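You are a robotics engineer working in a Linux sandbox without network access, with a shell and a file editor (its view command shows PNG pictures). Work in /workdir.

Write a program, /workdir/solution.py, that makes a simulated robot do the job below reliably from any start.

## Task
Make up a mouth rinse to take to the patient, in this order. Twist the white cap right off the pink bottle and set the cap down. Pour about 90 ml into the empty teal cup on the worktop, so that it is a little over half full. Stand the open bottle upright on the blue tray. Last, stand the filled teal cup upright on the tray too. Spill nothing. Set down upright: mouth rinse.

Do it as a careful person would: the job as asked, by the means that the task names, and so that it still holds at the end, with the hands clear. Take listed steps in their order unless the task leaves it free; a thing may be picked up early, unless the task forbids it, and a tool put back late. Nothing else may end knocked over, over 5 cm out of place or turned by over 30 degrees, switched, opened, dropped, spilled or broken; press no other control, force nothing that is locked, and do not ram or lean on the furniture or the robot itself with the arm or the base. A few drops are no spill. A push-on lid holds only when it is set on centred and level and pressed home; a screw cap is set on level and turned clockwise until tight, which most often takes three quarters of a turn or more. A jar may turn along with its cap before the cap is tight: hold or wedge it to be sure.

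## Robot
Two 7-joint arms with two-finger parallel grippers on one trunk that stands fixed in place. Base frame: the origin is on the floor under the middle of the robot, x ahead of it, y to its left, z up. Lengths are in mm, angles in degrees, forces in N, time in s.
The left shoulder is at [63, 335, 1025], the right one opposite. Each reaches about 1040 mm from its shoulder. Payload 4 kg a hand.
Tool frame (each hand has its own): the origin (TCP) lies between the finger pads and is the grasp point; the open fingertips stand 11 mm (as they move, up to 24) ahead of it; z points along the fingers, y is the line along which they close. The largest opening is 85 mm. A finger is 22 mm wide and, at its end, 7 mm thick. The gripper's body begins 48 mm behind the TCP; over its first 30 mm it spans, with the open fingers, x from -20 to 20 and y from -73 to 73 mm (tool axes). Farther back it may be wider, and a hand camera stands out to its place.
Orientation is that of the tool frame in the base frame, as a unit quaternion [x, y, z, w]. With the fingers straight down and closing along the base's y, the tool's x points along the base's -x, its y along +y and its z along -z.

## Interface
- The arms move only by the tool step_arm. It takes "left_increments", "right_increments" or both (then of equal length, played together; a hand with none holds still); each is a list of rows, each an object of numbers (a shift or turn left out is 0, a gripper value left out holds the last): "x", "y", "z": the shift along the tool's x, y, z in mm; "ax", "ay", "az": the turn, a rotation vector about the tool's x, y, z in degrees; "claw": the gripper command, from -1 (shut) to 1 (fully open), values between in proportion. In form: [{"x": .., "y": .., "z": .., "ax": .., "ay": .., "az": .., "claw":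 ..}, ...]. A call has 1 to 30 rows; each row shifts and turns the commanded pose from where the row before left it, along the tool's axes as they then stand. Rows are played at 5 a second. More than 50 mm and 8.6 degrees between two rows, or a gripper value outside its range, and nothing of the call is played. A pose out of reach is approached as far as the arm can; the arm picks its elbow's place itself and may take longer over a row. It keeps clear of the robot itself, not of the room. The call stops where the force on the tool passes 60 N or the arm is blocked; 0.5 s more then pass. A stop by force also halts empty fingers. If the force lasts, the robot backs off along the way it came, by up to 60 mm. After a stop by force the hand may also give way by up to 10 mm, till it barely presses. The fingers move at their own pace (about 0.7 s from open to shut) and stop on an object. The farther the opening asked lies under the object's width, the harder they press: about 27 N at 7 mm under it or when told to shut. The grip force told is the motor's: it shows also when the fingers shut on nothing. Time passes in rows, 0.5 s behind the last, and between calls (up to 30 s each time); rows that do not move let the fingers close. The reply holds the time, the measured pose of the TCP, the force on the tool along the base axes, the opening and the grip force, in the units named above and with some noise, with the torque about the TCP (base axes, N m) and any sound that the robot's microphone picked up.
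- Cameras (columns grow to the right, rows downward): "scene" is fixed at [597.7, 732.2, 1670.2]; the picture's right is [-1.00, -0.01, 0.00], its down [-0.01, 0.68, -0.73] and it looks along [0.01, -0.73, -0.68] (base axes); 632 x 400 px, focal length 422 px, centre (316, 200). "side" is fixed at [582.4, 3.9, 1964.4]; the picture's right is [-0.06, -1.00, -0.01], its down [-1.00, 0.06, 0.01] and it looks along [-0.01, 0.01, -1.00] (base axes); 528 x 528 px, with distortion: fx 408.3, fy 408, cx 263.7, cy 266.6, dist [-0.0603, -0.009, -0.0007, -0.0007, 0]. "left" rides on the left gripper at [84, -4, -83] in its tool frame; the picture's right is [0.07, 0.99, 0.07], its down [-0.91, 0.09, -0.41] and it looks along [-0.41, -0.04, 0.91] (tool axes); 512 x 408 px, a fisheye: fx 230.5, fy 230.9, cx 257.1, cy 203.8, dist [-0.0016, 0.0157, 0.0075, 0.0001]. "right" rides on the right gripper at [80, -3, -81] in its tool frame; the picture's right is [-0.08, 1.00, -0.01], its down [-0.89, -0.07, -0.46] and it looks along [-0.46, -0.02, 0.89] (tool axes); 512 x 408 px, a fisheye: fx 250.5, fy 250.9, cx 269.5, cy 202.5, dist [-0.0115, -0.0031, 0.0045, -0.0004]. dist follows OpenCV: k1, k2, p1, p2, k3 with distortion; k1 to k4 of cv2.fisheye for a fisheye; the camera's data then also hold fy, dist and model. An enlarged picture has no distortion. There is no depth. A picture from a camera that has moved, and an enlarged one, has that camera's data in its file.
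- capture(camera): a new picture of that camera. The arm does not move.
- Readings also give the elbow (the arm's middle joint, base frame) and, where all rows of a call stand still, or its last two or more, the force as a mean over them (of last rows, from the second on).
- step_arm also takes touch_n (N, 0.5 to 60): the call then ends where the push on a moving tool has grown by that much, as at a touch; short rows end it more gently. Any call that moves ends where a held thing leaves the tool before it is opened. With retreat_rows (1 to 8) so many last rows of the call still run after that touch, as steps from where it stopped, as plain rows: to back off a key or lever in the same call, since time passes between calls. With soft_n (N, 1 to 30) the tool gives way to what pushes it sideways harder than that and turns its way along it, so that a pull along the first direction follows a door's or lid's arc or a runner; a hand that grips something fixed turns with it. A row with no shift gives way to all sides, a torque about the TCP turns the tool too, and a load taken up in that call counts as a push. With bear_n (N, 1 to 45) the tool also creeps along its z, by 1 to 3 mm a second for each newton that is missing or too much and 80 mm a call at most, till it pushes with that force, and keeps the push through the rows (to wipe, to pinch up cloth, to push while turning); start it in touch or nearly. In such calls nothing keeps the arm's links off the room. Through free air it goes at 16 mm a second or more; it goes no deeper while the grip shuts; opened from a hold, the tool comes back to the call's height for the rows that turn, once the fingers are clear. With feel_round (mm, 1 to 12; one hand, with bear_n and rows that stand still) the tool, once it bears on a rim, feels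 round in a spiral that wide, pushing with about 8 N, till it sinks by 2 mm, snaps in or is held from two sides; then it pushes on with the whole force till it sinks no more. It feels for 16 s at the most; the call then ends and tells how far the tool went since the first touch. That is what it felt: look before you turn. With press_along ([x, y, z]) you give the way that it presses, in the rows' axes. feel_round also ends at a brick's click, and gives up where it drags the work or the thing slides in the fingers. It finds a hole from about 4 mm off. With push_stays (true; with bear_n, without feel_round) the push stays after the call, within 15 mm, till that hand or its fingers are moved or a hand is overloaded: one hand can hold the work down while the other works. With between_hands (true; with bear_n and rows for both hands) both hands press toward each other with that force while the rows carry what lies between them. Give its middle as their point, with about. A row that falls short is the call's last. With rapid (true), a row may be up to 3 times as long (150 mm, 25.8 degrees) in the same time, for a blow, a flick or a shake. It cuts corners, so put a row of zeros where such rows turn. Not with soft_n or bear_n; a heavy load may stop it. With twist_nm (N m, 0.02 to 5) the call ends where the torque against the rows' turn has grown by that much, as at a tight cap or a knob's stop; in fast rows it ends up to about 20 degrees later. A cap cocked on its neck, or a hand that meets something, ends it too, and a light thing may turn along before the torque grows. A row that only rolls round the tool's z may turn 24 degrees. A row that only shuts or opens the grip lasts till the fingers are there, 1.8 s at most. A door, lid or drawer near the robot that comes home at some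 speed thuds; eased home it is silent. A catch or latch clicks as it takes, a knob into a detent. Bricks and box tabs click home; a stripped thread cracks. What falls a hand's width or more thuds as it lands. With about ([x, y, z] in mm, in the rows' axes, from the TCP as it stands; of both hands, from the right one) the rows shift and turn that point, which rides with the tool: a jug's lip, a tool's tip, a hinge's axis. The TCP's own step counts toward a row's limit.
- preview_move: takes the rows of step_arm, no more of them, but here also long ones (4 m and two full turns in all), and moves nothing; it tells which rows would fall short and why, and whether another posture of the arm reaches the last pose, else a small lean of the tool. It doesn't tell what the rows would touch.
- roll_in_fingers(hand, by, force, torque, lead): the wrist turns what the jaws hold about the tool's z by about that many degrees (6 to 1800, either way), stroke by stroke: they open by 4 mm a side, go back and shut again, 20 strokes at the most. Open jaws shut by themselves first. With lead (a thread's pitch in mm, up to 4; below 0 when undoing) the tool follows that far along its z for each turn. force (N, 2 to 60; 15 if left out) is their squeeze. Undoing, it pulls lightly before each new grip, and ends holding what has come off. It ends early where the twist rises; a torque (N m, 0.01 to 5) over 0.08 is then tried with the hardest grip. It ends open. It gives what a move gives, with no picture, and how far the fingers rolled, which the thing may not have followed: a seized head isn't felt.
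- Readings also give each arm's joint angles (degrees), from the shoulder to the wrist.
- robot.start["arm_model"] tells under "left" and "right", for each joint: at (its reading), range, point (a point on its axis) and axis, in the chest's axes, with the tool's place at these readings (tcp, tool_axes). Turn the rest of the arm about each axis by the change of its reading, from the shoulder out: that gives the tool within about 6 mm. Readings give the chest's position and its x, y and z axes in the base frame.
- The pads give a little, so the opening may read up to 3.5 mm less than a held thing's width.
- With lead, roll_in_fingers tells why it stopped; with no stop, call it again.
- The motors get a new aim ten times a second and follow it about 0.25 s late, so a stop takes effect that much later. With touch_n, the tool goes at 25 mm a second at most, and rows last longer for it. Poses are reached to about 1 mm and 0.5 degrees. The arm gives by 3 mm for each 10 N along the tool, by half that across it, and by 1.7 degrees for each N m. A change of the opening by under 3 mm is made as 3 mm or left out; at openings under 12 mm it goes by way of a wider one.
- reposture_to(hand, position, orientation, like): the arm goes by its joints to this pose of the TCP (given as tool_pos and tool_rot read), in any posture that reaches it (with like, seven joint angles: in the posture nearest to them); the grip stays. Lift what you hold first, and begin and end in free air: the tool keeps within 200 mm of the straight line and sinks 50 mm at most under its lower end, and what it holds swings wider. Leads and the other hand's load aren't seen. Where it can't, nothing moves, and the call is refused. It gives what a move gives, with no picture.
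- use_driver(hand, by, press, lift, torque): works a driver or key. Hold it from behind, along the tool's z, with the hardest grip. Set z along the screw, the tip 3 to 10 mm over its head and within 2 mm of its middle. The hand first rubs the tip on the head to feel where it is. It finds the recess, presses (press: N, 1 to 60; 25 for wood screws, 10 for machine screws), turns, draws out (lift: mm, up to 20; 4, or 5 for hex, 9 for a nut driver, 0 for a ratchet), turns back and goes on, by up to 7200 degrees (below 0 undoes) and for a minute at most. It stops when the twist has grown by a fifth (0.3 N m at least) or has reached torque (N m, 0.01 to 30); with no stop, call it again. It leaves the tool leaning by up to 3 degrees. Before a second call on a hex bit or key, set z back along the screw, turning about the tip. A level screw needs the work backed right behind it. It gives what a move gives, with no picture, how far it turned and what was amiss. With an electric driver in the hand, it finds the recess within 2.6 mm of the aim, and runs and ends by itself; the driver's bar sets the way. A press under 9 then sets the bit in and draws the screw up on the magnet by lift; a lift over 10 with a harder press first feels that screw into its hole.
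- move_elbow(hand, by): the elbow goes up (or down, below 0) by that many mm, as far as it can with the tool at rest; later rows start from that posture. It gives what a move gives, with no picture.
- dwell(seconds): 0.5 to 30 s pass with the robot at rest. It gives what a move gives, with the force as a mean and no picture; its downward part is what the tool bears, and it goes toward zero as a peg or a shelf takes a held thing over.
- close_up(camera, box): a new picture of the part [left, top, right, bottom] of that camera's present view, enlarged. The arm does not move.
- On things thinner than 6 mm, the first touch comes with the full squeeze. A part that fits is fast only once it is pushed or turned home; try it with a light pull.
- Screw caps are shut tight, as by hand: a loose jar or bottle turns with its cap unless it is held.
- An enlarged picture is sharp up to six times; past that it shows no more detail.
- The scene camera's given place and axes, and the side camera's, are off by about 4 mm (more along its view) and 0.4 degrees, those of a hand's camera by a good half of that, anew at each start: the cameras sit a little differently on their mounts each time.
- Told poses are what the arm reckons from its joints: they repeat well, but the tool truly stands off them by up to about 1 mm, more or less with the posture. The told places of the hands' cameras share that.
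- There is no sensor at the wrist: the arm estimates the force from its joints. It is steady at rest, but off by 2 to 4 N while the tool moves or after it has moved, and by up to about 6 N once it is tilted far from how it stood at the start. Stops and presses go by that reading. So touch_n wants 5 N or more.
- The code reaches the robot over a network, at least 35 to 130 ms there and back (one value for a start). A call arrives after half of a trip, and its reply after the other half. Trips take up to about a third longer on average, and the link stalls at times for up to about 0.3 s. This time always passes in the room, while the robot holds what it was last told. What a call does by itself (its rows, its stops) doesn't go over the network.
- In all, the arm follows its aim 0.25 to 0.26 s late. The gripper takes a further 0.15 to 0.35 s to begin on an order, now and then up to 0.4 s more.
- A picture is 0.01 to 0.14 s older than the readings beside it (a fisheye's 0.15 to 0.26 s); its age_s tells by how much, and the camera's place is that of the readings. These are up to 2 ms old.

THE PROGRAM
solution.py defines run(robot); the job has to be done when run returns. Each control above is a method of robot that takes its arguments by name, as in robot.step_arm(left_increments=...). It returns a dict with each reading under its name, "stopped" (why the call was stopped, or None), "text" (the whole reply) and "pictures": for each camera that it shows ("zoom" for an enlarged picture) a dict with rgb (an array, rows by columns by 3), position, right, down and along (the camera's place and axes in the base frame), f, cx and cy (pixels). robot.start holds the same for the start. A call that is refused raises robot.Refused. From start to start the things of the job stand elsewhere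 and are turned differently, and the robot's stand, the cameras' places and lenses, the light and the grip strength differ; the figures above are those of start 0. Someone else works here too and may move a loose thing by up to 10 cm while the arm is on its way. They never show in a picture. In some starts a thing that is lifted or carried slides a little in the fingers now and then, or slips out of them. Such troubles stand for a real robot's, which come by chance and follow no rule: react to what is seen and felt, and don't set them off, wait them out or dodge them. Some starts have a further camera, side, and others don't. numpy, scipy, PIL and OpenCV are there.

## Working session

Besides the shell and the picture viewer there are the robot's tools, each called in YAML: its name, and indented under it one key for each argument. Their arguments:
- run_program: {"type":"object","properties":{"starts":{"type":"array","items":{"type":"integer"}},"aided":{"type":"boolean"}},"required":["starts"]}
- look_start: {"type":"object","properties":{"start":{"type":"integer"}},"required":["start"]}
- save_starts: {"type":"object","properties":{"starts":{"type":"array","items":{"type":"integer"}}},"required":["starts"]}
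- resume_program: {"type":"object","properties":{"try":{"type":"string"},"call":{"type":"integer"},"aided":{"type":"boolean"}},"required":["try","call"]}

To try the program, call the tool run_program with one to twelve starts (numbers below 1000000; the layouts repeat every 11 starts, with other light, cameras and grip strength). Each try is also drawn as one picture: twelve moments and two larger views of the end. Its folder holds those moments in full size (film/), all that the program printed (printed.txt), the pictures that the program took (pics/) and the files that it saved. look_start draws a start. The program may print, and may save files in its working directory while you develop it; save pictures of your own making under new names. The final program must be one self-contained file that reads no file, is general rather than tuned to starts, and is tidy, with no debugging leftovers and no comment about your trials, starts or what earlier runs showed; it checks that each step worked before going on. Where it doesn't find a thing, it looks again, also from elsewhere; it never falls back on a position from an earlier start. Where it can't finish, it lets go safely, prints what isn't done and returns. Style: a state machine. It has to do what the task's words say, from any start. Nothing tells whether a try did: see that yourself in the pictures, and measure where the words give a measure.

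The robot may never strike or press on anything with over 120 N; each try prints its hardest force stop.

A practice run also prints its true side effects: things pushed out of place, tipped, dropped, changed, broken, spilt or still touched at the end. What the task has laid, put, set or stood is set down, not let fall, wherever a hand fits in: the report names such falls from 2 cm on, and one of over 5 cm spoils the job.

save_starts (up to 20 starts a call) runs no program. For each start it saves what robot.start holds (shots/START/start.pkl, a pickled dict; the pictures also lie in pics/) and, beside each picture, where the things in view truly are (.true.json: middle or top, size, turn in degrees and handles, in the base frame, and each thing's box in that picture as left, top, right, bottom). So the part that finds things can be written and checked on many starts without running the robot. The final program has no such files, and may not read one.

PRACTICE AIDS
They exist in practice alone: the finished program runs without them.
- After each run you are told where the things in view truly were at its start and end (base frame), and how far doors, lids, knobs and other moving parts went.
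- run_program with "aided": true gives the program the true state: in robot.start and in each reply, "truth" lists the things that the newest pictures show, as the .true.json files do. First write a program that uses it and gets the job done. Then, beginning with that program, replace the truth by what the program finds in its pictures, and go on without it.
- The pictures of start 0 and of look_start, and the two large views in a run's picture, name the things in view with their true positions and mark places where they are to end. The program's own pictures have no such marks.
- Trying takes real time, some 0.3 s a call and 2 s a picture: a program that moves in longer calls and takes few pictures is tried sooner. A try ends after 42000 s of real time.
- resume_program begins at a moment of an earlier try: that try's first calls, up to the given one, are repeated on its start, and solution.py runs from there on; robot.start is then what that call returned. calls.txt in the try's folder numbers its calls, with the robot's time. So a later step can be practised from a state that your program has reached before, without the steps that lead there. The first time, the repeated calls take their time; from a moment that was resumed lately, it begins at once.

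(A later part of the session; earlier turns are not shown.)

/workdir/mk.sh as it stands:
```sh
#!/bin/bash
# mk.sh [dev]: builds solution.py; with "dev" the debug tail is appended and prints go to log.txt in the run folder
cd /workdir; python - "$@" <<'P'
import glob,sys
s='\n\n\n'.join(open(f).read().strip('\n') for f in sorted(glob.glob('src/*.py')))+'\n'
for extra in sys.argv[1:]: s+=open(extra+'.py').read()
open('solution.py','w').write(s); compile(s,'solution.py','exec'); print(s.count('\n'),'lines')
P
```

```bash
cd /workdir && cat src/g_job.py dev.py dump.py lg.sh
```

```text
# ---------------------------------------------------------------- the job

State = Enum("State", "SURVEY STAND_BOTTLE UNCAP LAY_CAP OFFER MOVE_CUP POUR BOTTLE_TO_TRAY CUP_TO_TRAY INSPECT DONE")
RETRY_FROM = {State.UNCAP: State.STAND_BOTTLE, State.LAY_CAP: State.STAND_BOTTLE, State.POUR: State.OFFER}
ATTEMPTS = 6
FLOW, FLOW_LAG, DOSE_SLACK = 15.0, 0.45, 7.0  # ml/s that make a steady stream; s for which it runs on; ml


class Job(Worker):
    """The state machine: each state has a method of its name, which returns the next state."""

    def __init__(self, robot):
        super().__init__(robot)
        self.cap_hand = None  # the hand that has the cap
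        self.cap_off = False
        self.poured = 0.0

    def run(self):
        state, visits = State.SURVEY, Counter()
        while state is not State.DONE and visits[state] < ATTEMPTS:
            visits[state] += 1
            try:
                state = getattr(self, state.name.lower())()
            except Trouble as trouble:
                print(f"{state.name}: {trouble}")
                self.let_go()
                state = RETRY_FROM.get(state, state)
        self.let_go()
        undone = self.undone()
        print("Not done: " + "; ".join(undone) if undone else f"Done, with {self.poured:.0f} ml in the cup.")

    def undone(self):
        checks = {"twisting the cap off": self.cap_off,
                  "setting the cap down": self.scene.cap is not None,
                  f"pouring {DOSE:.0f} ml (the cup holds {self.poured:.0f})": abs(self.poured - DOSE) < 1.5 * DOSE_SLACK,
                  "standing the bottle on the tray": self.on_tray(self.scene.bottle),
                  "standing the cup on the tray": self.on_tray(self.scene.cup)}
        return [step for step, done in checks.items() if not done]

    def on_tray(self, thing):
        return thing.foot is not None and self.scene.tray.outside(thing.foot) < -thing.radius

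    def let_go(self):
        """Set down whatever is held and clear the hands, as far as that can be done."""
        for step in (self.free_cap_hand, self.free_holding_hand, self.park_both, self.park_both):
            try:
                step()
            except Trouble as trouble:
                print(f"Letting go: {trouble}")

    def free_cap_hand(self):
        if self.cap_hand:
            self.lay_cap()

    def free_holding_hand(self):
        if not self.hold:
            return
        hand, thing, _ = self.hold
        try:
            if self.aloft:
                self.check_hold()
                self.bear([self.planner.refuge(thing)], 10)
                self.lower()
        finally:
            self.withdraw(OTHER[hand])
            self.release()

    # -- states

    def survey(self):
        """Find the three things, the worktop and whatever else stands on it."""
        scene, planner = self.scene, self.planner
        self.park_both()
        views = [self.look(camera) for camera in self.cameras]
        for azimuth in (35, -35):
            if scene.rough(views):
                break
            for hand in HANDS:
                visit = planner.visit(hand, [Pose(planner.rest[hand].p, aim(azimuth, 52))])
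                if visit:
                    self.travel(hand, visit.poses[0], visit.joints)
                    views.append(self.look(hand))
        else:
            if not scene.rough(views):
                raise Trouble("bottle, cup and tray are not all to be seen")
        for thing in scene.things:
            self.locate(thing, self.cameras, 60)
        scene.find_edges(self.corrected(views))
        for hand in HANDS:
            visit = planner.outlook(hand)
            if visit:
                self.travel(hand, visit.poses[0], visit.joints)
                views.append(self.look(hand))
        scene.find_clutter(self.corrected(views))
        return State.STAND_BOTTLE

    def stand_bottle(self):
        """Hold the bottle standing where the other hand reaches its cap."""
        if self.cap_off:
            return State.OFFER
        leg = self.way_to(self.scene.bottle, self.planner.stations)
        if not leg:
            raise Trouble("there is no way to get both hands to the bottle")
        self.carry(self.scene.bottle, leg)
        if self.aloft:
            self.lower()
        return State.UNCAP

    def uncap(self):
        rig, hand = self.rig, OTHER[self.hold.hand]
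        visit = self.planner.uncapping(hand, rig.body(self.hold.hand))
        if not visit:
            raise Trouble("the cap is out of reach")
        self.travel(hand, visit.poses[0], visit.joints)
        rig.grip(hand, 2 * CAP_RADIUS + 24)
        rig.move(hand, visit.poses[1:2], 20)
        rig.move(hand, visit.poses[2:], 8)
        rig.grip(hand, 0)
        if not self.grips_something(hand):
            raise Trouble("the fingers found no cap")
        if rig.width(hand) < self.scene.bottle.scale * (MOUTH_RADIUS + CAP_RADIUS) - 1:
            self.cap_off = True
            raise Trouble("the cap is no longer on the neck")
        for _ in range(3):
            rig.call("roll_in_fingers", hand=hand, by=-720, force=30, torque=2.5, lead=-3)
            rig.grip(hand, 0)
            rolled = rig.pose(hand)
            if not rig.play(hand, [Pose(visit.poses[1].p, rolled.R)], 4, touch_n=12) and self.grips_something(hand):
                self.cap_hand = hand
                rig.move(hand, visit.poses[1:2], 10, 8)
                return State.LAY_CAP
            rig.grip(hand, 2 * CAP_RADIUS + 24)
            rig.move(hand, [Pose(visit.poses[2].p, rolled.R)], 8)
        raise Trouble("the cap does not come off")

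    def lay_cap(self):
        rig, hand = self.rig, self.cap_hand
        try:
            way = self.planner.cap_way(hand, rig.arms[hand].joints, rig.pose(hand), rig.body(OTHER[hand]))
            if not way:
                raise Trouble("there is no place for the cap")
            rig.move(hand, [way[0], shifted(way[1], 14 * UP)], 25)
            if not self.grips_something(hand) or not self.feel_down(hand, way[1], 14, 6):
                raise Trouble("the cap did not get to the worktop")
            rig.grip(hand, 2 * CAP_RADIUS + 24, 2)
        finally:
            self.cap_hand = hand if self.grips_something(hand) else None
        self.scene.cap, self.cap_off = way[1].p, True
        rig.move(hand, way[:1], 25)
        self.park(hand)
        return State.OFFER

    def offer(self):
        """Bring the open bottle beside the cup."""
        leg = self.way_to(self.scene.bottle, self.planner.pourings)
        if not leg:
            return State.MOVE_CUP
        self.carry(self.scene.bottle, leg)
        return State.POUR

    def move_cup(self):
        """Stand the cup where there is room to pour into it."""
        self.let_go()
        leg = self.planner.relay(self.scene.cup, lambda: self.planner.reaches(self.scene.bottle, self.planner.pourings))
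        if not leg:
            raise Trouble("there is no room to pour")
        self.put(self.scene.cup, leg)
        return State.OFFER

    def pour(self):
        """One hand tilts the bottle while the other one's camera watches the level."""
        rig, cup = self.rig, self.scene.cup
        hand, bottle, _ = self.hold
        watcher, place, azimuth = OTHER[hand], cup.foot, azimuth_of(bottle.R[:, 0])
        side = np.sign((cup.foot - bottle.foot) @ heading(azimuth - 90))

        def tilted(tilts):
            return list(map(Pose, *self.planner.tilted(azimuth, side, np.array(tilts, float), self.hold.grip)[0]))

        path = [compose(pose, self.hold.grip) for pose in tilted(TILTS)]
        trail = self.planner.follow(hand, rig.arms[hand].joints, path, [bottle])
        visit = trail and self.planner.watch(hand, self.hold.grip, path, trail)
        if not visit:
            raise Trouble("the pour can't be watched from here")
        self.travel(watcher, visit.poses[0], visit.joints)
        self.confirm(cup, [watcher], place)
        rig.move(watcher, visit.poses[1:], 25)
        self.confirm(cup, self.cameras, place)
        self.check_hold()
        approach = TILTS[TILTS <= TILT_OVER_CUP]
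        try:
            self.bear(tilted(approach), 12, 3)
            self.check_hold()
            self.fill(watcher, tilted)
        finally:
            self.bear(tilted([0, *TILTS[TILTS < self.tilt()]][::-1]), 14, 4)
        if self.poured < DOSE - 1.5 * DOSE_SLACK:
            raise Trouble("too little has been poured")
        self.park(watcher)
        return State.BOTTLE_TO_TRAY

    def tilt(self):
        upright = compose(self.rig.pose(self.hold.hand), inverse(self.hold.grip)).R[2, 2]
        return float(np.degrees(np.arccos(min(upright, 1))))

    def fill(self, watcher, tilted):
        """Pour, let the liquid settle, and top it up if it falls short."""
        cup = self.scene.cup

        def picture():
            return self.look(watcher, cup.foot + 0.7 * cup.height * UP, 62)

        view = picture()
        fit = view and cup.fit(view, cup.foot, cup.R)
        if not fit or fit.share < 0.5 or flat_distance(fit.foot, cup.foot) > 10:
            raise Trouble("the cup does not show under the bottle")
        gauge, tilt = Gauge(cup, view, fit.foot), TILT_OVER_CUP
        self.poured = gauge.read(view)
        for _ in range(4):
            if self.poured > DOSE - DOSE_SLACK:
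                break
            tilt = self.stream(lambda: gauge.read(picture()), tilted, tilt)
            self.rig.call("dwell", seconds=4)
            self.poured = gauge.read(picture())

    def stream(self, volume, tilted, tilt):
        """Tilt on, keeping a steady stream, and tip back when what is on its way makes up the dose."""
        hand, _, grip = self.hold
        times, volumes, step = [self.rig.time], [self.poured], 1.5

        def tip(*tilts):
            self.rig.move(hand, [compose(pose, grip) for pose in tilted(tilts)], 25, 6, settle=False)

        while tilt < TILTS[-1]:
            tilt += step
            tip(tilt)
            times.append(self.rig.time)
            volumes.append(volume())
            if volumes[-1] < max(volumes[0] + 2, 12):
                continue
            flow, now = np.polyfit(np.subtract(times[-3:], times[-1]), volumes[-3:], 1)
            wait = (DOSE - now) / np.clip(flow, 0.5 * FLOW, 1.7 * FLOW) - FLOW_LAG
            if wait < times[-1] - times[-2]:
                time.sleep(max(wait, 0))
                break
            step = np.clip(0.8 + 0.08 * (FLOW - flow), 0.2, 1.5)
        tip(tilt - 5, tilt - 10, tilt - 14)
        return tilt - 14

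    def bottle_to_tray(self):
        self.to_tray(self.scene.bottle, self.planner.bottle_places)
        return State.CUP_TO_TRAY

    def cup_to_tray(self):
        self.to_tray(self.scene.cup, self.planner.cup_places)
        return State.INSPECT

    def to_tray(self, thing, goals):
        if self.hold or not self.on_tray(thing):
            leg = self.way_to(thing, goals)
            if not leg:
                raise Trouble(f"there is no way to bring the {thing.name} to the tray")
            self.put(thing, leg)
        if not self.on_tray(thing):
            raise Trouble(f"the {thing.name} does not stand on the tray")

    def inspect(self):
        """With the hands clear, see that bottle and cup stand upright on the tray."""
        self.park_both()
        for thing in (self.scene.bottle, self.scene.cup):
            self.locate(thing, ["scene"])
        return State.DONE if self.on_tray(self.scene.bottle) and self.on_tray(self.scene.cup) else State.BOTTLE_TO_TRAY


def run(robot):
    Job(robot).run()


# ================= DEV TAIL =================
import pickle, functools, traceback
_J={}; _REC=[]
def _f(x):
    if isinstance(x,Pose): return '(%.0f,%.0f,%.0f|%.0f)'%(*x.p,azimuth_of(x.R[:,0]))
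    return str(x)
def _log(*a): print('[%5.1f #%d]'%(_J['j'].rig.time,_J.get('n',0)),*a,file=open('log.txt','a'))
def _truth(thing):
    n={'tray':'instrument tray','bottle':'mouth rinse bottle','cup':'rinse cup'}[thing.name]
    c=[t for t in _J.get('truth',{}).values() if t['name']==n]
    return min(c,key=lambda t:flat_distance(t['centre'],thing.foot)+1e3*(t['n']<_J['n']-4)) if c else None
def _wrap(cls,name,after=None,before=None):
    f=getattr(cls,name)
    @functools.wraps(f)
    def g(self,*a,**k):
        if before: before(self,*a,**k)
        r=f(self,*a,**k)
        if after: after(self,r,*a,**k)
        return r
    setattr(cls,name,g)
def _strip(r): return {**r,'pictures':{c:{k:v for k,v in p.items() if k!='rgb'} for c,p in r.get('pictures',{}).items()}}
def _call(self,r,control,**k):
    _J['n']=_J.get('n',0)+1
    _REC.append((control,k,_strip(r)))
    for i,t in enumerate(r.get('truth') or []): _J.setdefault('truth',{})[t['name'],sum(u['name']==t['name'] for u in r['truth'][:i])]=dict(t,n=_J['n'])
    if r.get('stopped') and 'as much as was asked' not in r['stopped']: _log('STOP',control,r['stopped'])
    if control=='roll_in_fingers': _log('roll',r['text'].split('\n')[-3:],[r[h+'_ft_force'] for h in HANDS])
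    for l in r['text'].split('\n'):
        if 'sound' in l or 'heard' in l: _log('SOUND',l)
_wrap(Rig,'call',_call)
for _s in State:
    if _s is not State.DONE: _wrap(Job,_s.name.lower(),before=lambda self,n=_s.name.lower():(_J.update(state=n),_log('==',n)))
def _located(self,r,thing,cameras,span=0):
    t=_truth(thing); s=''
    if t: s='err %s foot %.1f top %.1f tilt %s'%((thing.foot-t['centre'])[:2].round(1),thing.foot[2]-t['foot_top_z'][0],thing.foot[2]+(BOTTLE_HEIGHT*thing.scale if thing.name=='bottle' else thing.height)-t['foot_top_z'][1],t.get('tilt'))
    _log(' loc',thing.name,thing.foot.round(1),'s%.3f'%thing.scale,_J.pop('sh',''),s)
_wrap(Worker,'locate',_located,lambda *a,**k:_J.pop('sh',0))
def _spot(self,r,thing,camera,span): _J['sh']=_J.get('sh','')+'%s:%s '%(camera[:2],'%.2f'%r[1].share if r else '-')
_wrap(Worker,'spot',_spot)
_wrap(Worker,'carry',before=lambda self,thing,leg:_log(' leg',thing.name,leg.hand,'h%d'%leg.grip.p[2],*map(_f,leg.route),'>',_f(leg.goal.pose)))
def _gs(g): return 'None' if g is None else '%s p%.1f'%(g.p.round(1),np.degrees(np.arcsin(-g.R[2,2])))
def _fit(self,r,view,foot,R,axes=()):
    _J['fit']=r
    if len(axes) and self.name!='tray': _J['lean']=_J.get('lean','')+'%s:%.1f/%.2f '%(view.camera[:2],Rotation.from_matrix(r.R@R.T).as_rotvec(degrees=True)@axes,r.share)
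_wrap(Thing,'fit',_fit)
def _seen(self,r,hand,thing,grip):
    t=_truth(thing); p=compose(self.rig.pose(hand),inverse(grip)); s=''
    if t: s='believed-true %s z %.1f tilt %s'%((p.p+p.R[:,2]*thing.height/2-t['centre'])[:2].round(1),p.p[2]-t['foot_top_z'][0],t.get('tilt'))
    _log('  seen',_gs(r),'sh%.2f'%_J['fit'].share,'had',_gs(grip),'w',self.rig.width(hand),self.rig.readings[hand+'_grip_force'],_J.pop('lean',''),s)
_wrap(Worker,'seen_grip',_seen)
_wrap(Worker,'feel_down',lambda self,r,hand,pose,*a:_log('  touch',r,'dz %.1f'%(self.rig.pose(hand).p[2]-pose.p[2]),self.rig.readings[hand+'_ft_force']))
_wrap(Gauge,'read',lambda self,r,v:_J.setdefault('pour',[]).append((round(_J['j'].tilt(),1),round(r))))
def _filled(self,*a):
    p=_J.pop('pour'); i=next((i for i,x in enumerate(p) if x[1]),0); _log(' pour',' '.join('%s:%s'%x for x in p[max(i-1,0):]))
_wrap(Job,'fill',_filled)
def run(robot):
    _J.clear(); _REC.clear(); _J['j']=Job(robot); t0=time.process_time()
    try: _J['j'].run()
    except Exception: print(traceback.format_exc())
    _log('end cpu %.0f'%(time.process_time()-t0))
    pickle.dump((robot.start,_REC),open('replies.pkl','wb'))


def _dump(job):
    cup=job.scene.cup; rig=job.rig
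    leg=job.planner.leg(cup,lambda hand,grip:job.planner.set_downs(hand,cup,grip,cup.foot[None],np.zeros(1)))
    job.take(cup,leg); h=leg.hand
    p=shifted(rig.pose(h),250*UP); sp=job.planner.free_spots(90)[0]; sp=sp[np.argmin(flat_distance(sp,p.p)+.7*flat_distance(sp,rig.arms[h].shoulder))]
    q=Pose(np.array([*sp[:2],p.p[2]]),p.R); rig.play(h,[p,q],15); p=q
    rig.play(h,[Pose(p.p,turn(p.R[:,2]*(1,1,0),140)@p.R)],10,5); rig.call('dwell',seconds=4)
_run=run
def run(robot):
    _run(robot)
    if _J['j'].on_tray(_J['j'].scene.cup):
        try: _dump(_J['j'])
        except Exception as e: print('dump failed',e)
#!/bin/bash
# lg.sh RUNGLOB: short digest of the logs
for d in runs/$1; do echo "--- $d $(cat $d/printed.txt | tr '\n' ';' | cut -c1-300)"; grep -E "==|pour |STOP|SOUND" $d/log.txt | grep -v "come off its" | cut -c1-250 | awk '/==/{printf "%s ",substr($NF,1,5); next} {print}'; echo; done
```

```bash
cd /workdir && cat src/d_plan.py
```

```text
# ---------------------------------------------------------------- planning

# A grip is the tool's pose in the frame of the thing, whose x points the way the hand comes.
# (height over the foot, pitch, how far the thing's axis lies ahead of the TCP).
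GRIPS = {"bottle": [(80, 10, 0), (108, 25, 0)], "cup": [(28, 28, 10)]}
PAD_TOP, CRADLE_RISE = 9.0, 30.0  # how far over the TCP the pads meet the cup; how far they rise to lift it
WORKING_GRIP = 100.0  # the highest grip on the bottle that will do for uncapping and pouring
AZIMUTHS = np.arange(-110.0, 111, 10)
LIFTS = {14: 0, 29: 6, 120: 70}  # heights at which a thing may be carried, and what each costs
HOVER, BACK_OFF = 300.0, 80.0
ENOUGH, AMPLE = 3.0, 35.0
TILTS = np.array([0, 12, 25, 38, 50, 56, 62, 68, 73, 78, 83, 88, 94, 100, 108.0])
TILT_OVER_CUP = 50.0
LIP_SHORT = 13.0  # how far short of the cup's middle the lip stays
CAP_GRIP, CAP_HOVER = 8.0, 32.0  # the TCP's height over the cap's top, and how far it starts above that
CAMERA_PLACE, CAMERA_DIP = np.array([82.0, 0, -82]), 25.0
LOOKOUTS = ((230, 58), (300, 56), (380, 52), (470, 47), (560, 43))  # distances and dips for looking into the cup

# Where a carried thing may end, the tool's poses from there on, and a test of what has to follow.
Goal = namedtuple("Goal", "score pose tail sequel")
Leg = namedtuple("Leg", "hand grip start joints route goal")
Visit = namedtuple("Visit", "hand joints poses")
Hold = namedtuple("Hold", "hand thing grip")


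def grips(thing):
    return [Pose(np.array([-ahead, 0, height * thing.scale]), aim(0, pitch))
            for height, pitch, ahead in GRIPS[thing.name]]


def skin(thing, step=30, sides=10):
    """Points on the surface of the bottle or the cup, as spheres without size in its own frame."""
    outline = np.vstack([BOTTLE_OUTLINE, NECK_OUTLINE]) if thing.name == "bottle" else CUP_OUTLINE
    heights = np.linspace(0, outline[-1, 1], int(outline[-1, 1] / step) + 2)
    radii = np.interp(np.maximum(heights, 6), outline[:, 1], outline[:, 0])
    points = [r * heading(a + 90) + z * UP for r, z in zip(radii, heights) for a in np.arange(sides) * 360 / sides]
    return np.insert(thing.scale * np.array(points), 3, 0, axis=1)


def best_few(scores, poses, count, apart=(55, 25)):
    """Indices of the best poses of a stack, leaving out those much like a better one."""
    scores, found = scores.copy(), []
    while len(found) < count and scores.size and np.isfinite(scores.max()):
        found.append(np.unravel_index(np.argmax(scores), scores.shape))
        alike = poses.R[..., 0] @ poses.R[found[-1]][:, 0] > np.cos(np.radians(apart[1]))
        scores[alike & (flat_distance(poses.p, poses.p[found[-1]]) < apart[0])] = -np.inf
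    return found


@contextmanager
def supposing(thing, foot):
    """Plan as if the thing stood elsewhere."""
    true_foot, thing.foot = thing.foot, foot
    try:
        yield
    finally:
        thing.foot = true_foot


class Planner:
    """Chooses hands, places and paths. Whichever hand has no part in a step waits at its rest pose."""

    def __init__(self, scene, arms):
        self.scene, self.arms = scene, arms
        self.rest = {hand: Pose(np.array([400, 400 * SIDE[hand], 1240.0]), aim(-15 * SIDE[hand], 52)) for hand in HANDS}
        self.rest_joints = {hand: next(arms[hand].postures(self.rest[hand])) for hand in HANDS}
        self.resting = {hand: arms[hand].body(self.rest_joints[hand]) for hand in HANDS}

    # -- tests

    def room(self, hand, pose, ignore=(), other=None):
        """A quick measure, up to AMPLE, of how freely the arm stands at a stack of tool poses."""
        spheres, ease = self.arms[hand].sketch(pose)
        other = self.resting[OTHER[hand]] if other is None else other
        return np.min([self.scene.clearance(spheres, ignore), spacing(spheres, other) - 10, ease,
                       np.full(ease.shape, AMPLE)], axis=0)

    def clear(self, hand, joints, ignore, other):
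        body = self.arms[hand].body(joints)
        other = self.resting[OTHER[hand]] if other is None else other
        return spacing(body, other) > 5 and (self.scene.inward is None or self.scene.clearance(body, ignore) > 0)

    def follow(self, hand, joints, poses, ignore=(), other=None):
        """The joints at each of the poses when the tool goes through them in straight lines; None if it can't."""
        arm, trail = self.arms[hand], []
        for pose in poses:
            for step in interpolate(arm.pose(joints), [pose], 35, 9):
                reached = arm.solve(step, joints)
                if reached is None or np.abs(reached - joints).max() > 35 or not self.clear(hand, reached, ignore, other):
                    return None
                joints = reached
            trail.append(joints)
        return trail

    def swing(self, hand, joints, goal, other):
        """Postures to pass on the way by the joints from one posture to another; None if no way is free."""
        raised = [np.array([0, -back, 0, 0, 0, 0, 0]) + (joints + goal) / 2 for back in (15, 30)]
        rest = self.rest_joints[hand]
        for stops in ([], raised[:1], raised[1:], [rest], [np.array([goal[0], *rest[1:]])], [np.array([joints[0], *rest[1:]])]):
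            way = [joints, *stops, goal]
            if all(self.clear(hand, between, (), other)
                   for a, b in zip(way, way[1:]) for between in np.linspace(a, b, 16)[1:]):
                return stops
        return None

    def visit(self, hand, poses, ignore=(), other=None):
        """A posture at the first pose from which the hand can go through the others."""
        for joints in self.arms[hand].postures(poses[0]):
            if self.follow(hand, joints, poses, ignore, other):
                return Visit(hand, joints, poses)
        return None

    # -- taking, carrying and setting down

    def hover(self, pose):
        return Pose(np.maximum(pose.p, (-np.inf, -np.inf, self.scene.top + HOVER)), pose.R)

    def way_in(self, grasp):
        """Above, just before and at a grasp; the hand leaves the same way."""
        before = shifted(grasp, 8 * UP - BACK_OFF * grasp.R[..., 2])
        return [self.hover(before), before, grasp]

    def way_out(self, hand, pose, other):
        """From wherever the empty hand is to over the things."""
        around = [thing for thing in (self.scene.bottle, self.scene.cup) if flat_distance(thing.foot, pose.p) < 65]
        hover, before, _ = self.way_in(pose)
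        inward = 100 * unit((self.arms[hand].shoulder - pose.p) * (1, 1, 0))
        ways = [[before, hover], [before, shifted(hover, inward)], [self.hover(pose)]]
        for way in ways if around else ways[::-1]:
            if self.follow(hand, self.arms[hand].joints, way, around, other):
                return way
        return ways[0]

    def outlook(self, hand):
        """A visit over the front edge from which the camera sees what stands beyond the things on its side."""
        scene = self.scene
        along = SIDE[hand] * np.cross(UP, scene.inward)
        wanted = max(thing.foot @ along + thing.radius for thing in scene.things) + 30
        wanted = min(max(wanted, self.rest[hand].p @ along + 150), wanted + 400)
        for offset in wanted - np.arange(0, 500, 40):
            pose = Pose((scene.front + 20) * scene.inward + offset * along + (scene.top + HOVER + 50) * UP,
                        aim(azimuth_of(scene.inward) - 15 * SIDE[hand], 48))
            visit = self.room(hand, pose) > 25 and self.visit(hand, [pose])
            if visit:
                return visit
        return None

    def stands(self, hand, thing, grip, feet):
        """Scores and poses for taking or leaving the thing at these places, from all sides."""
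        poses = standing(np.reshape(feet, (-1, 1, 3)), AZIMUTHS)
        hover, before, grasp = self.way_in(compose(poses, grip))
        between = Pose((before.p + grasp.p) / 2, grasp.R)
        room = np.min([self.room(hand, pose, [thing]) for pose in (hover, before, between, grasp)], axis=0)
        outward = unit((poses.p - self.arms[hand].shoulder) * (1, 1, 0))
        askew = np.degrees(np.arccos(np.clip((outward * poses.R[..., 0]).sum(axis=-1), -1, 1)))
        return np.where(room > ENOUGH, room - 0.15 * askew, -np.inf), poses

    def set_downs(self, hand, thing, grip, feet, merit, sequel=None):
        scores, poses = self.stands(hand, thing, grip, feet)
        scores += (merit - 0.04 * flat_distance(feet, thing.foot))[:, None]
        chosen = [(scores[i], Pose(poses.p[i], poses.R[i])) for i in best_few(scores, poses, 8)]
        return [Goal(score, pose, self.way_in(compose(pose, grip))[::-1], sequel) for score, pose in chosen]

    def route(self, hand, thing, grip, start, end):
        """A cost and the thing's poses on a low way from start to end, straight or round one corner."""
        scene, load = self.scene, skin(thing, 45, 8)
        first = azimuth_of(start.R[:, 0])
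        swing = (azimuth_of(end.R[:, 0]) - first + 180) % 360 - 180
        if flat_distance(start.p, end.p) < 5 and abs(swing) < 2:
            return 0.0, []
        corners = np.vstack([(start.p + end.p) / 2, MAP[::11, ::11].reshape(-1, 3)])
        detours = flat_distance(corners, start.p) + flat_distance(corners, end.p) - flat_distance(start.p, end.p)
        keep = (detours < 450) & ((scene.inside_edges(corners) > 30) | (detours < 1))
        corners, detours = corners[keep], detours[keep]
        halfway = first + swing / 2 + np.array([0, -30, 30])[:, None]
        parts = np.linspace(0, 1, 11)[:, None, None]
        least, best = np.inf, None
        for (lift, risk), straight in itertools.product(LIFTS.items(), (True, False)):
            count = 1 if straight else len(corners)
            if least < risk + (0 if straight else 8):
                continue
            feet = np.vstack([start.p, end.p, corners[:count]]) * (1, 1, 0) + (scene.top + lift) * UP
            room = 22.0
            for foot, azimuth in zip(feet, (first, first + swing)):
                poses = standing(foot + parts[..., None] * (feet[2:] - foot), azimuth + parts * (halfway - azimuth))
                gaps = np.minimum(self.room(hand, compose(poses, grip), [thing]),
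                                  scene.clearance(placed(load, poses), [thing]))
                room = np.minimum(room, gaps[1:].min(axis=0))
            costs = np.where(room > ENOUGH, risk + 1.5 * (22 - room) + 0.06 * detours[:count] + [[0], [4], [4]], np.inf)
            if costs.min() < least:
                i, j = np.unravel_index(np.argmin(costs), costs.shape)
                corner = [standing(feet[2 + j], halfway[i, 0])] if i or j else []
                least, best = costs.min(), [Pose(feet[0], start.R), *corner, Pose(feet[1], end.R)]
        return least, best

    def viable(self, hand, thing, goal):
        """Whether the hand can do its part at a goal, and what has to follow there can follow."""
        for joints in self.arms[hand].postures(goal.tail[0]):
            trail = self.follow(hand, joints, goal.tail, [thing])
            if trail:
                return goal.sequel is None or bool(goal.sequel(goal, trail))
        return False

    def leg(self, thing, goals, hold=None):
        """How one hand brings the thing to one of goals(hand, grip), with the hold that it has, if any."""
        options = []
        for hand, grip in [(hold.hand, hold.grip)] if hold else itertools.product(HANDS, grips(thing)):
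            if hold:
                starts = [(0, standing(thing.foot, azimuth_of(thing.R[:, 0])))]
            else:
                scores, poses = self.stands(hand, thing, grip, thing.foot)
                starts = [(scores[i] - 0.7 * grip.p[2], Pose(poses.p[i], poses.R[i]))
                          for i in best_few(scores, poses, 3, (1, 5))]
            for goal, (score, start) in itertools.product(goals(hand, grip) if starts else [], starts):
                twist = np.degrees(Rotation.from_matrix(start.R.T @ goal.pose.R).magnitude())
                options.append((score + goal.score - 0.05 * twist, hand, grip, start, goal))
        best, most, tries, viable = None, -np.inf, 0, {}
        for score, hand, grip, start, goal in sorted(options, key=lambda option: -option[0]):
            if score <= most or tries >= (6 if best else 12):
                break
            if id(goal) not in viable:
                viable[id(goal)] = self.viable(hand, thing, goal)
            if not viable[id(goal)]:
                continue
            tries += 1
            cost, route = self.route(hand, thing, grip, start, goal.pose)
            if score - cost <= most:
                continue
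            poses = [] if hold else self.way_in(compose(start, grip))
            poses += [compose(pose, grip) for pose in route] + goal.tail
            for joints in [self.arms[hand].joints] if hold else self.arms[hand].postures(poses[0]):
                trail = self.follow(hand, joints, poses, [thing])
                if trail and (goal.sequel is None or goal.sequel(goal, trail[-len(goal.tail):])):
                    best, most = Leg(hand, grip, start, joints, route, goal), score - cost
                    break
        return best

    def free_spots(self, radius, ignore=()):
        """Bare places on the worktop, with a merit for the room round them."""
        scene = self.scene
        spots = MAP[::6, ::6].reshape(-1, 3) + scene.top * UP
        spots = spots[(scene.inside_edges(spots) > radius + 25) & (scene.tray.outside(spots) > radius + 20)]
        room = scene.clearance(np.insert(spots + 60 * UP, 3, 0, axis=1)[:, None], ignore) - radius
        if scene.cap is not None:
            room = np.minimum(room, flat_distance(spots, scene.cap) - radius)
        return spots[room > 45], 0.15 * np.minimum(room[room > 45] - 130, 0)

    def reaches(self, thing, goals):
        """Whether any of the goals would do, if only the thing could be brought there."""
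        return any(self.viable(hand, thing, goal) for hand in HANDS for grip in grips(thing) for goal in goals(hand, grip))

    def relay(self, thing, onward, hold=None):
        """A leg to a place on the worktop that is handy for both hands and at which onward() holds."""
        @cache
        def leads_on(*foot):
            with supposing(thing, np.array(foot)):
                return onward()

        def goals(hand, grip):
            return self.set_downs(hand, thing, grip, spots[best], merit[best], lambda goal, _: leads_on(*goal.pose.p))[:4]

        spots, merit = self.free_spots(thing.radius, [thing])
        merit -= 0.2 * np.max([flat_distance(spots, arm.shoulder) for arm in self.arms.values()], axis=0)
        best = np.argsort(-merit)[:60]
        return self.leg(thing, goals, hold)

    # -- uncapping

    def over(self, hand, tops):
        """Fingers straight down at these places, with the wrist in the middle of its turn."""
        outward = tops - self.arms[hand].shoulder
        azimuths = np.degrees(np.arctan2(outward[..., 1], outward[..., 0]))
        return compose(standing(tops, azimuths), Pose(CAP_GRIP * UP, aim(0, 90)))

    def uncapping(self, hand, holder):
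        """How this hand comes down on the cap, given the spheres of the arm that holds the bottle."""
        bottle = self.scene.bottle
        on = self.over(hand, bottle.foot + bottle.height * UP)
        poses = [shifted(on, 100 * (UP - on.R[:, 0])), shifted(on, CAP_HOVER * UP), on]
        visit = self.visit(hand, poses, [bottle], holder)
        return visit and self.cap_way(hand, visit.joints, poses[1], holder) and visit

    def stations(self, hand, grip):
        """Goals where this hand holds the standing bottle and the other reaches its cap from above."""
        bottle, other = self.scene.bottle, OTHER[hand]

        def uncaps(goal, trail):
            with supposing(bottle, goal.pose.p):
                return self.uncapping(other, self.arms[hand].body(trail[0]))

        if grip.p[2] > WORKING_GRIP:
            return []
        spots, merit = self.free_spots(bottle.radius, [bottle])
        if self.scene.tray.outside(bottle.foot) > bottle.radius:
            spots, merit = np.vstack([spots, [*bottle.foot[:2], self.scene.top]]), np.append(merit, 5)
        room = self.room(other, self.over(other, spots + (bottle.height + CAP_HOVER) * UP), [bottle])
        keep = room > ENOUGH
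        merit += room + np.max([goal.score - 0.04 * flat_distance(spots, goal.pose.p) for goal in self.pourings(hand, grip)]
                               + [np.full(len(spots), -25)], axis=0)
        merit -= 0.2 * np.clip(flat_distance(self.scene.tray.foot, self.arms[hand].shoulder) - 850, 0, 100)
        return self.set_downs(hand, bottle, grip, spots[keep], merit[keep], uncaps) if keep.any() else []

    def cap_way(self, hand, joints, start, holder):
        """The tool's poses that take the cap from over the bottle down to a bare place."""
        spots, merit = self.free_spots(CAP_RADIUS + 10)
        down = self.over(hand, spots + CAP_HEIGHT * UP)
        high = Pose(down.p * (1, 1, 0) + start.p[2] * UP, down.R)
        room = np.minimum(self.room(hand, shifted(down, 20 * UP), (), holder), self.room(hand, high, (), holder))
        scores = (room + merit - 0.05 * flat_distance(spots, start.p)
                  + 0.08 * np.minimum(flat_distance(spots, self.scene.cup.foot), 280))
        for i in best_few(np.where(room > ENOUGH, scores, -np.inf), down, 8):
            poses = [Pose(high.p[i], high.R[i]), Pose(down.p[i], down.R[i])]
            if self.follow(hand, joints, [poses[0], shifted(poses[1], 20 * UP)], (), holder):
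                return poses
        return None

    # -- pouring

    def tilted(self, azimuth, side, tilts, grip):
        """The bottle's poses at these tilts: its lip comes over the cup and stays as low as it can."""
        bottle, cup = self.scene.bottle, self.scene.cup
        R = Rotation.from_rotvec(np.radians(side * tilts)[:, None] * heading(azimuth)).as_matrix() @ turn(UP, azimuth)
        short = LIP_SHORT + 100 * np.maximum(1 - tilts / TILT_OVER_CUP, 0)
        lip = bottle.scale * np.array([0, -side * MOUTH_RADIUS, BOTTLE_HEIGHT])
        poses = Pose(cup.foot + cup.height * UP - short[:, None] * side * heading(azimuth - 90) - R @ lip, R)
        spheres = np.concatenate([placed(skin(bottle, 2, 12), poses), placed(HAND, compose(poses, grip))], axis=1)
        beside = flat_distance(spheres[..., :3], cup.foot) - spheres[..., 3] - cup.radius
        floor = np.maximum(self.scene.ground(spheres) + 12, cup.foot[2] + cup.height + 6 - 8 * np.maximum(beside - 4, 0))
        rise = (floor + spheres[..., 3] - spheres[..., 2]).max(axis=1)
        return shifted(poses, rise[:, None] * UP), rise

    def pourings(self, hand, grip):
        """Goals beside the cup from which this hand can pour while the other one watches."""
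        bottle, cup, goals = self.scene.bottle, self.scene.cup, []

        def watched(goal, trail):
            return self.watch(hand, grip, goal.tail, trail)

        if grip.p[2] > WORKING_GRIP:
            return []
        for azimuth, side in itertools.product(AZIMUTHS, (1, -1)):
            askew = abs(azimuth - azimuth_of(cup.foot - 120 * side * heading(azimuth - 90) - self.arms[hand].shoulder))
            if askew > 60:
                continue
            poses, rise = self.tilted(azimuth, side, TILTS, grip)
            tool = compose(poses, grip)
            room = min(self.room(hand, tool, [bottle, cup]).min(),
                       self.scene.clearance(placed(skin(bottle), poses), [bottle, cup]).min())
            inside = self.scene.inside_edges(poses.p[0])
            lookouts = room > ENOUGH and inside > -60 and self.lookouts(OTHER[hand], poses, self.arms[hand].sketch(tool)[0])
            if lookouts:
                score = room + lookouts[0][0] - 0.2 * askew - 0.6 * np.interp(78, TILTS, rise) + 0.2 * min(inside - 35, 0)
                goals.append(Goal(score, Pose(poses.p[0], poses.R[0]), list(map(Pose, *tool)), watched))
        return sorted(goals, key=lambda goal: -goal.score)[:10]

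    def lookouts(self, hand, bottles, pourer):
        """Scores and tool poses for looking into the cup past the bottle's neck, clear of the pouring arm."""
        bottle, cup, found = self.scene.bottle, self.scene.cup, []
        swept = np.concatenate([placed(skin(bottle, 60, 6), bottles), pourer], axis=1)[::2].reshape(-1, 4)
        aside = np.arange(-120.0, 121, 10)
        ways = standing(cup.foot + cup.height * UP, azimuth_of(bottles.p[0] - cup.foot) + aside)
        for distance, dip in LOOKOUTS:
            R = aim(0, dip - CAMERA_DIP)
            poses = compose(ways, Pose(-distance * aim(0, dip)[:, 2] - R @ CAMERA_PLACE, R))
            room = np.minimum(self.room(hand, poses, [bottle], swept), self.room(hand, self.hover(poses), [bottle], swept))
            scores = np.where(room > 15, 0.5 * room - 0.1 * np.abs(np.abs(aside) - 55) - 0.08 * distance, -np.inf)
            found += [(scores[i], Pose(poses.p[i], poses.R[i])) for i in best_few(scores, poses, 2, (1000, 12))]
            if len(found) > 2:
                break
        return sorted(found, key=lambda lookout: -lookout[0])

    def watch(self, pourer, grip, path, trail):
        """How the other hand gets its camera over the cup, given the pouring hand's poses and joints."""
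        bottles = compose(Pose(*map(np.array, zip(*path))), inverse(grip))
        bodies = np.array([self.arms[pourer].body(joints) for joints in trail])
        for _, pose in self.lookouts(OTHER[pourer], bottles, bodies):
            visit = self.visit(OTHER[pourer], [self.hover(pose), pose], [self.scene.bottle], bodies.reshape(-1, 4))
            if visit:
                return visit
        return None

    # -- the tray

    def tray_spots(self, thing):
        tray = self.scene.tray
        spots = plane_grid(np.arange(-80, 81, 20), np.arange(-30, 31, 15), TRAY_FLOOR).reshape(-1, 3)
        spots = tray.foot + tray.scale * spots @ tray.R.T
        room = self.scene.clearance(np.insert(spots + 60 * UP, 3, 0, axis=1)[:, None], [thing]) - thing.radius
        merit = 0.5 * (np.minimum(-tray.outside(spots), 72) + np.minimum(room, 40))
        keep = (room > 12) & (self.scene.inside_edges(spots) > 30)
        return spots[keep], merit[keep]

    def refuge(self, thing):
        """The thing upright over the nearest place where it can stand."""
        scene, place = self.scene, thing.foot
        if abs(scene.tray.outside(place) + 4) < thing.radius + 10 or scene.inside_edges(place) < thing.radius:
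            spots = np.vstack([self.free_spots(thing.radius, [thing])[0], self.tray_spots(thing)[0]])
            place = spots[np.argmin(flat_distance(spots, place))]
        return standing(np.array([*place[:2], thing.foot[2]]), azimuth_of(thing.R[:, 0]))

    def cup_places(self, hand, grip):
        cup = self.scene.cup
        spots, merit = self.tray_spots(cup)
        return self.set_downs(hand, cup, grip, spots, merit) if len(spots) else []

    def bottle_places(self, hand, grip):
        """Goals on the tray that leave the cup a good place."""
        bottle = self.scene.bottle
        spots, merit = self.tray_spots(bottle)
        for i, spot in enumerate(spots):
            with supposing(bottle, spot):
                left = [] if flat_distance(spot, self.scene.tray.foot) < 55 else [
                    goal.score for other in HANDS for goal in self.cup_places(other, grips(self.scene.cup)[0])]
            merit[i] += 1.5 * max(left, default=-50)
        return self.set_downs(hand, bottle, grip, spots, merit) if len(spots) else []
```

```bash
cd /workdir && ./mk.sh dev dump && for s in 11 12 13 14 15 16 17 18 19 21 22 23 24 25 26 27 28 29 30; do echo -n "$s:$(ls shots/$s/pics | grep -c 'side.png') "; done
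```

```text
1772 lines
11:1 12:1 13:1 14:1 15:1 16:1 17:1 18:1 19:1 21:1 22:1 23:1 24:1 25:1 26:1 27:1 28:1 29:1 30:1 
```

run_program:
  starts: [11,12,13,14,15,16]
  aided: true

```text
start 11: the program ran to its end; ended at 296 s after 230 calls; force stops 0; side effects: st rinse cup tipped; spilled 97 ml or g; st rinse cup is still touched; something was spilt; picture: runs/038_start11/film.png
truly, at the start (base frame, mm): mouth rinse bottle middle [904.0, -62.0, 979.0], turned -151.0 degrees; rinse cup middle [768.0, -129.0, 924.0], turned -26.0 degrees; instrument tray middle [794.0, 177.0, 892.0], turned -131.0 degrees
truly, at the end (base frame, mm): mouth rinse bottle middle [852.0, 210.0, 983.0], turned -115.0 degrees; rinse cup middle [691.0, -73.0, 1199.0], turned 65.0 degrees; instrument tray middle [794.0, 177.0, 892.0], turned -131.0 degrees
truly, parts that move: surgical motor test button slides from 0 (shut) to 3 (open) mm: -0 at the start, -0 to -0 on the way, -0 at the end; deep cabinet top drawer slides from 0 (shut) to 369 (open) mm: 0 at the start, 0 to 0 on the way, 0 at the end
Done, with 99 ml in the cup.

start 12: the program ran to its end; ended at 304 s after 232 calls; force stops 0; side effects: st rinse cup tipped; spilled 88 ml or g; st rinse cup is still touched; something was spilt; picture: runs/038_start12/film.png
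truly, at the start (base frame, mm): mouth rinse bottle middle [790.0, 0.0, 976.0], turned 158.0 degrees; rinse cup middle [710.0, -290.0, 921.0], turned -101.0 degrees; instrument tray middle [620.0, 266.0, 889.0], turned -88.0 degrees
truly, at the end (base frame, mm): mouth rinse bottle middle [637.0, 329.0, 980.0], turned 159.0 degrees; rinse cup middle [671.0, -18.0, 1189.0], turned 156.0 degrees; instrument tray middle [620.0, 266.0, 889.0], turned -88.0 degrees; lid middle [600.0, -170.0, 888.0], turned 43.0 degrees
truly, parts that move: surgical motor test button slides from 0 (shut) to 3 (open) mm: -0 at the start, -0 to -0 on the way, -0 at the end; deep cabinet top drawer slides from 0 (shut) to 368 (open) mm: 0 at the start, 0 to 0 on the way, 0 at the end; exam trolley top drawer slides from 0 (shut) to 317 (open) mm: 0 at the start, 0 to 0 on the way, 0 at the end; exam trolley fourth drawer slides from 0 (shut) to 317 (open) mm: 0 at the start, 0 to 0 on the way, 0 at the end
Done, with 91 ml in the cup.

start 13: the program ran to its end; ended at 293 s after 230 calls; force stops 0; side effects: st rinse cup tipped; spilled 89 ml or g; st rinse cup is still touched; something was spilt; picture: runs/038_start13/film.png
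truly, at the start (base frame, mm): mouth rinse bottle middle [834.0, -225.0, 944.0], turned 22.0 degrees; rinse cup middle [603.0, -11.0, 891.0], turned -23.0 degrees; instrument tray middle [844.0, 337.0, 859.0], turned -133.0 degrees
truly, at the end (base frame, mm): mouth rinse bottle middle [898.0, 372.0, 948.0], turned 44.0 degrees; rinse cup middle [699.0, 136.0, 1165.0], turned 98.0 degrees; instrument tray middle [844.0, 337.0, 859.0], turned -133.0 degrees
truly, parts that move: surgical motor test button slides from 0 (shut) to 3 (open) mm: -0 at the start, -0 to -0 on the way, -0 at the end; deep cabinet top drawer slides from 0 (shut) to 360 (open) mm: 0 at the start, 0 to 0 on the way, 0 at the end; exam trolley top drawer slides from 0 (shut) to 310 (open) mm: 0 at the start, 0 to 0 on the way, 0 at the end; exam trolley fourth drawer slides from 0 (shut) to 310 (open) mm: 0 at the start, 0 to 0 on the way, 0 at the end; exam trolley third drawer slides from 0 (shut) to 310 (open) mm: 0 at the start, 0 to 0 on the way, 0 at the end
Done, with 94 ml in the cup.

start 14: the program ran to its end; ended at 296 s after 222 calls; force stops 0; side effects: st rinse cup tipped; spilled 87 ml or g; st rinse cup is still touched; something was spilt; picture: runs/038_start14/film.png
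truly, at the start (base frame, mm): mouth rinse bottle middle [661.0, -2.0, 935.0], turned 46.0 degrees; rinse cup middle [743.0, -354.0, 882.0], turned 27.0 degrees; instrument tray middle [774.0, 350.0, 851.0], turned -126.0 degrees; lid middle [661.0, -2.0, 1023.0], turned 116.0 degrees
truly, at the end (base frame, mm): mouth rinse bottle middle [826.0, 391.0, 939.0], turned 126.0 degrees; rinse cup middle [698.0, 98.0, 1155.0], turned -74.0 degrees; instrument tray middle [774.0, 350.0, 851.0], turned -126.0 degrees
truly, parts that move: surgical motor test button slides from 0 (shut) to 3 (open) mm: -0 at the start, -0 to -0 on the way, -0 at the end; deep cabinet top drawer slides from 0 (shut) to 354 (open) mm: 0 at the start, 0 to 0 on the way, 0 at the end; exam trolley top drawer slides from 0 (shut) to 305 (open) mm: 0 at the start, 0 to 0 on the way, 0 at the end; corner cupboard door turns from 0 (shut) to 92 (open) degrees: 0 at the start, 0 to 0 on the way, 0 at the end
Done, with 88 ml in the cup.

start 15: the program ran to its end; ended at 286 s after 223 calls; force stops 0; side effects: st rinse cup tipped; spilled 90 ml or g; st rinse cup is still touched; something was spilt; picture: runs/038_start15/film.png
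truly, at the start (base frame, mm): mouth rinse bottle middle [862.0, -215.0, 948.0], turned 83.0 degrees; rinse cup middle [752.0, -53.0, 895.0], turned 117.0 degrees; instrument tray middle [770.0, 378.0, 863.0], turned -156.0 degrees
truly, at the end (base frame, mm): mouth rinse bottle middle [831.0, 389.0, 952.0], turned 114.0 degrees; rinse cup middle [696.0, 139.0, 1168.0], turned -71.0 degrees; instrument tray middle [770.0, 378.0, 863.0], turned -156.0 degrees
truly, parts that move: surgical motor test button slides from 0 (shut) to 3 (open) mm: -0 at the start, -0 to -0 on the way, -0 at the end; deep cabinet top drawer slides from 0 (shut) to 360 (open) mm: 0 at the start, 0 to 0 on the way, 0 at the end; exam trolley top drawer slides from 0 (shut) to 310 (open) mm: 0 at the start, 0 to 0 on the way, 0 at the end; exam trolley fourth drawer slides from 0 (shut) to 310 (open) mm: 0 at the start, 0 to 0 on the way, 0 at the end; exam trolley third drawer slides from 0 (shut) to 310 (open) mm: 0 at the start, 0 to 0 on the way, 0 at the end
Done, with 93 ml in the cup.

start 16: the program ran to its end; ended at 262 s after 163 calls; force stops 0; side effects: none; picture: runs/038_start16/film.png
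truly, at the start (base frame, mm): mouth rinse bottle middle [926.0, -125.0, 958.0], turned 10.0 degrees; rinse cup middle [646.0, -153.0, 904.0], turned 153.0 degrees; instrument tray middle [726.0, 196.0, 873.0], turned -66.0 degrees
truly, at the end (base frame, mm): mouth rinse bottle middle [935.0, -115.0, 958.0], turned 35.0 degrees; rinse cup middle [646.0, -153.0, 904.0], turned 153.0 degrees; instrument tray middle [726.0, 196.0, 873.0], turned -66.0 degrees
truly, parts that move: surgical motor test button slides from 0 (shut) to 3 (open) mm: -0 at the start, -0 to -0 on the way, -0 at the end; deep cabinet top drawer slides from 0 (shut) to 360 (open) mm: 0 at the start, 0 to 0 on the way, 0 at the end
STAND_BOTTLE: the left hand fell short
Letting go: the left hand fell short
STAND_BOTTLE: the left hand fell short
Letting go: nothing was felt under the bottle
STAND_BOTTLE: the left hand was stopped: stopped in row 5 (left hand): the arm was blocked; the commanded pose is now the measured one
STAND_BOTTLE: the left hand fell short
Letting go: nothing was felt under the bottle
STAND_BOTTLE: the left hand fell short
STAND_BOTTLE: the left hand fell short
Letting go: the left hand fell short
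Not done: twisting the cap off; setting the cap down; pouring 90 ml (the cup holds 0); standing the bottle on the tray; standing the cup on the tray
```

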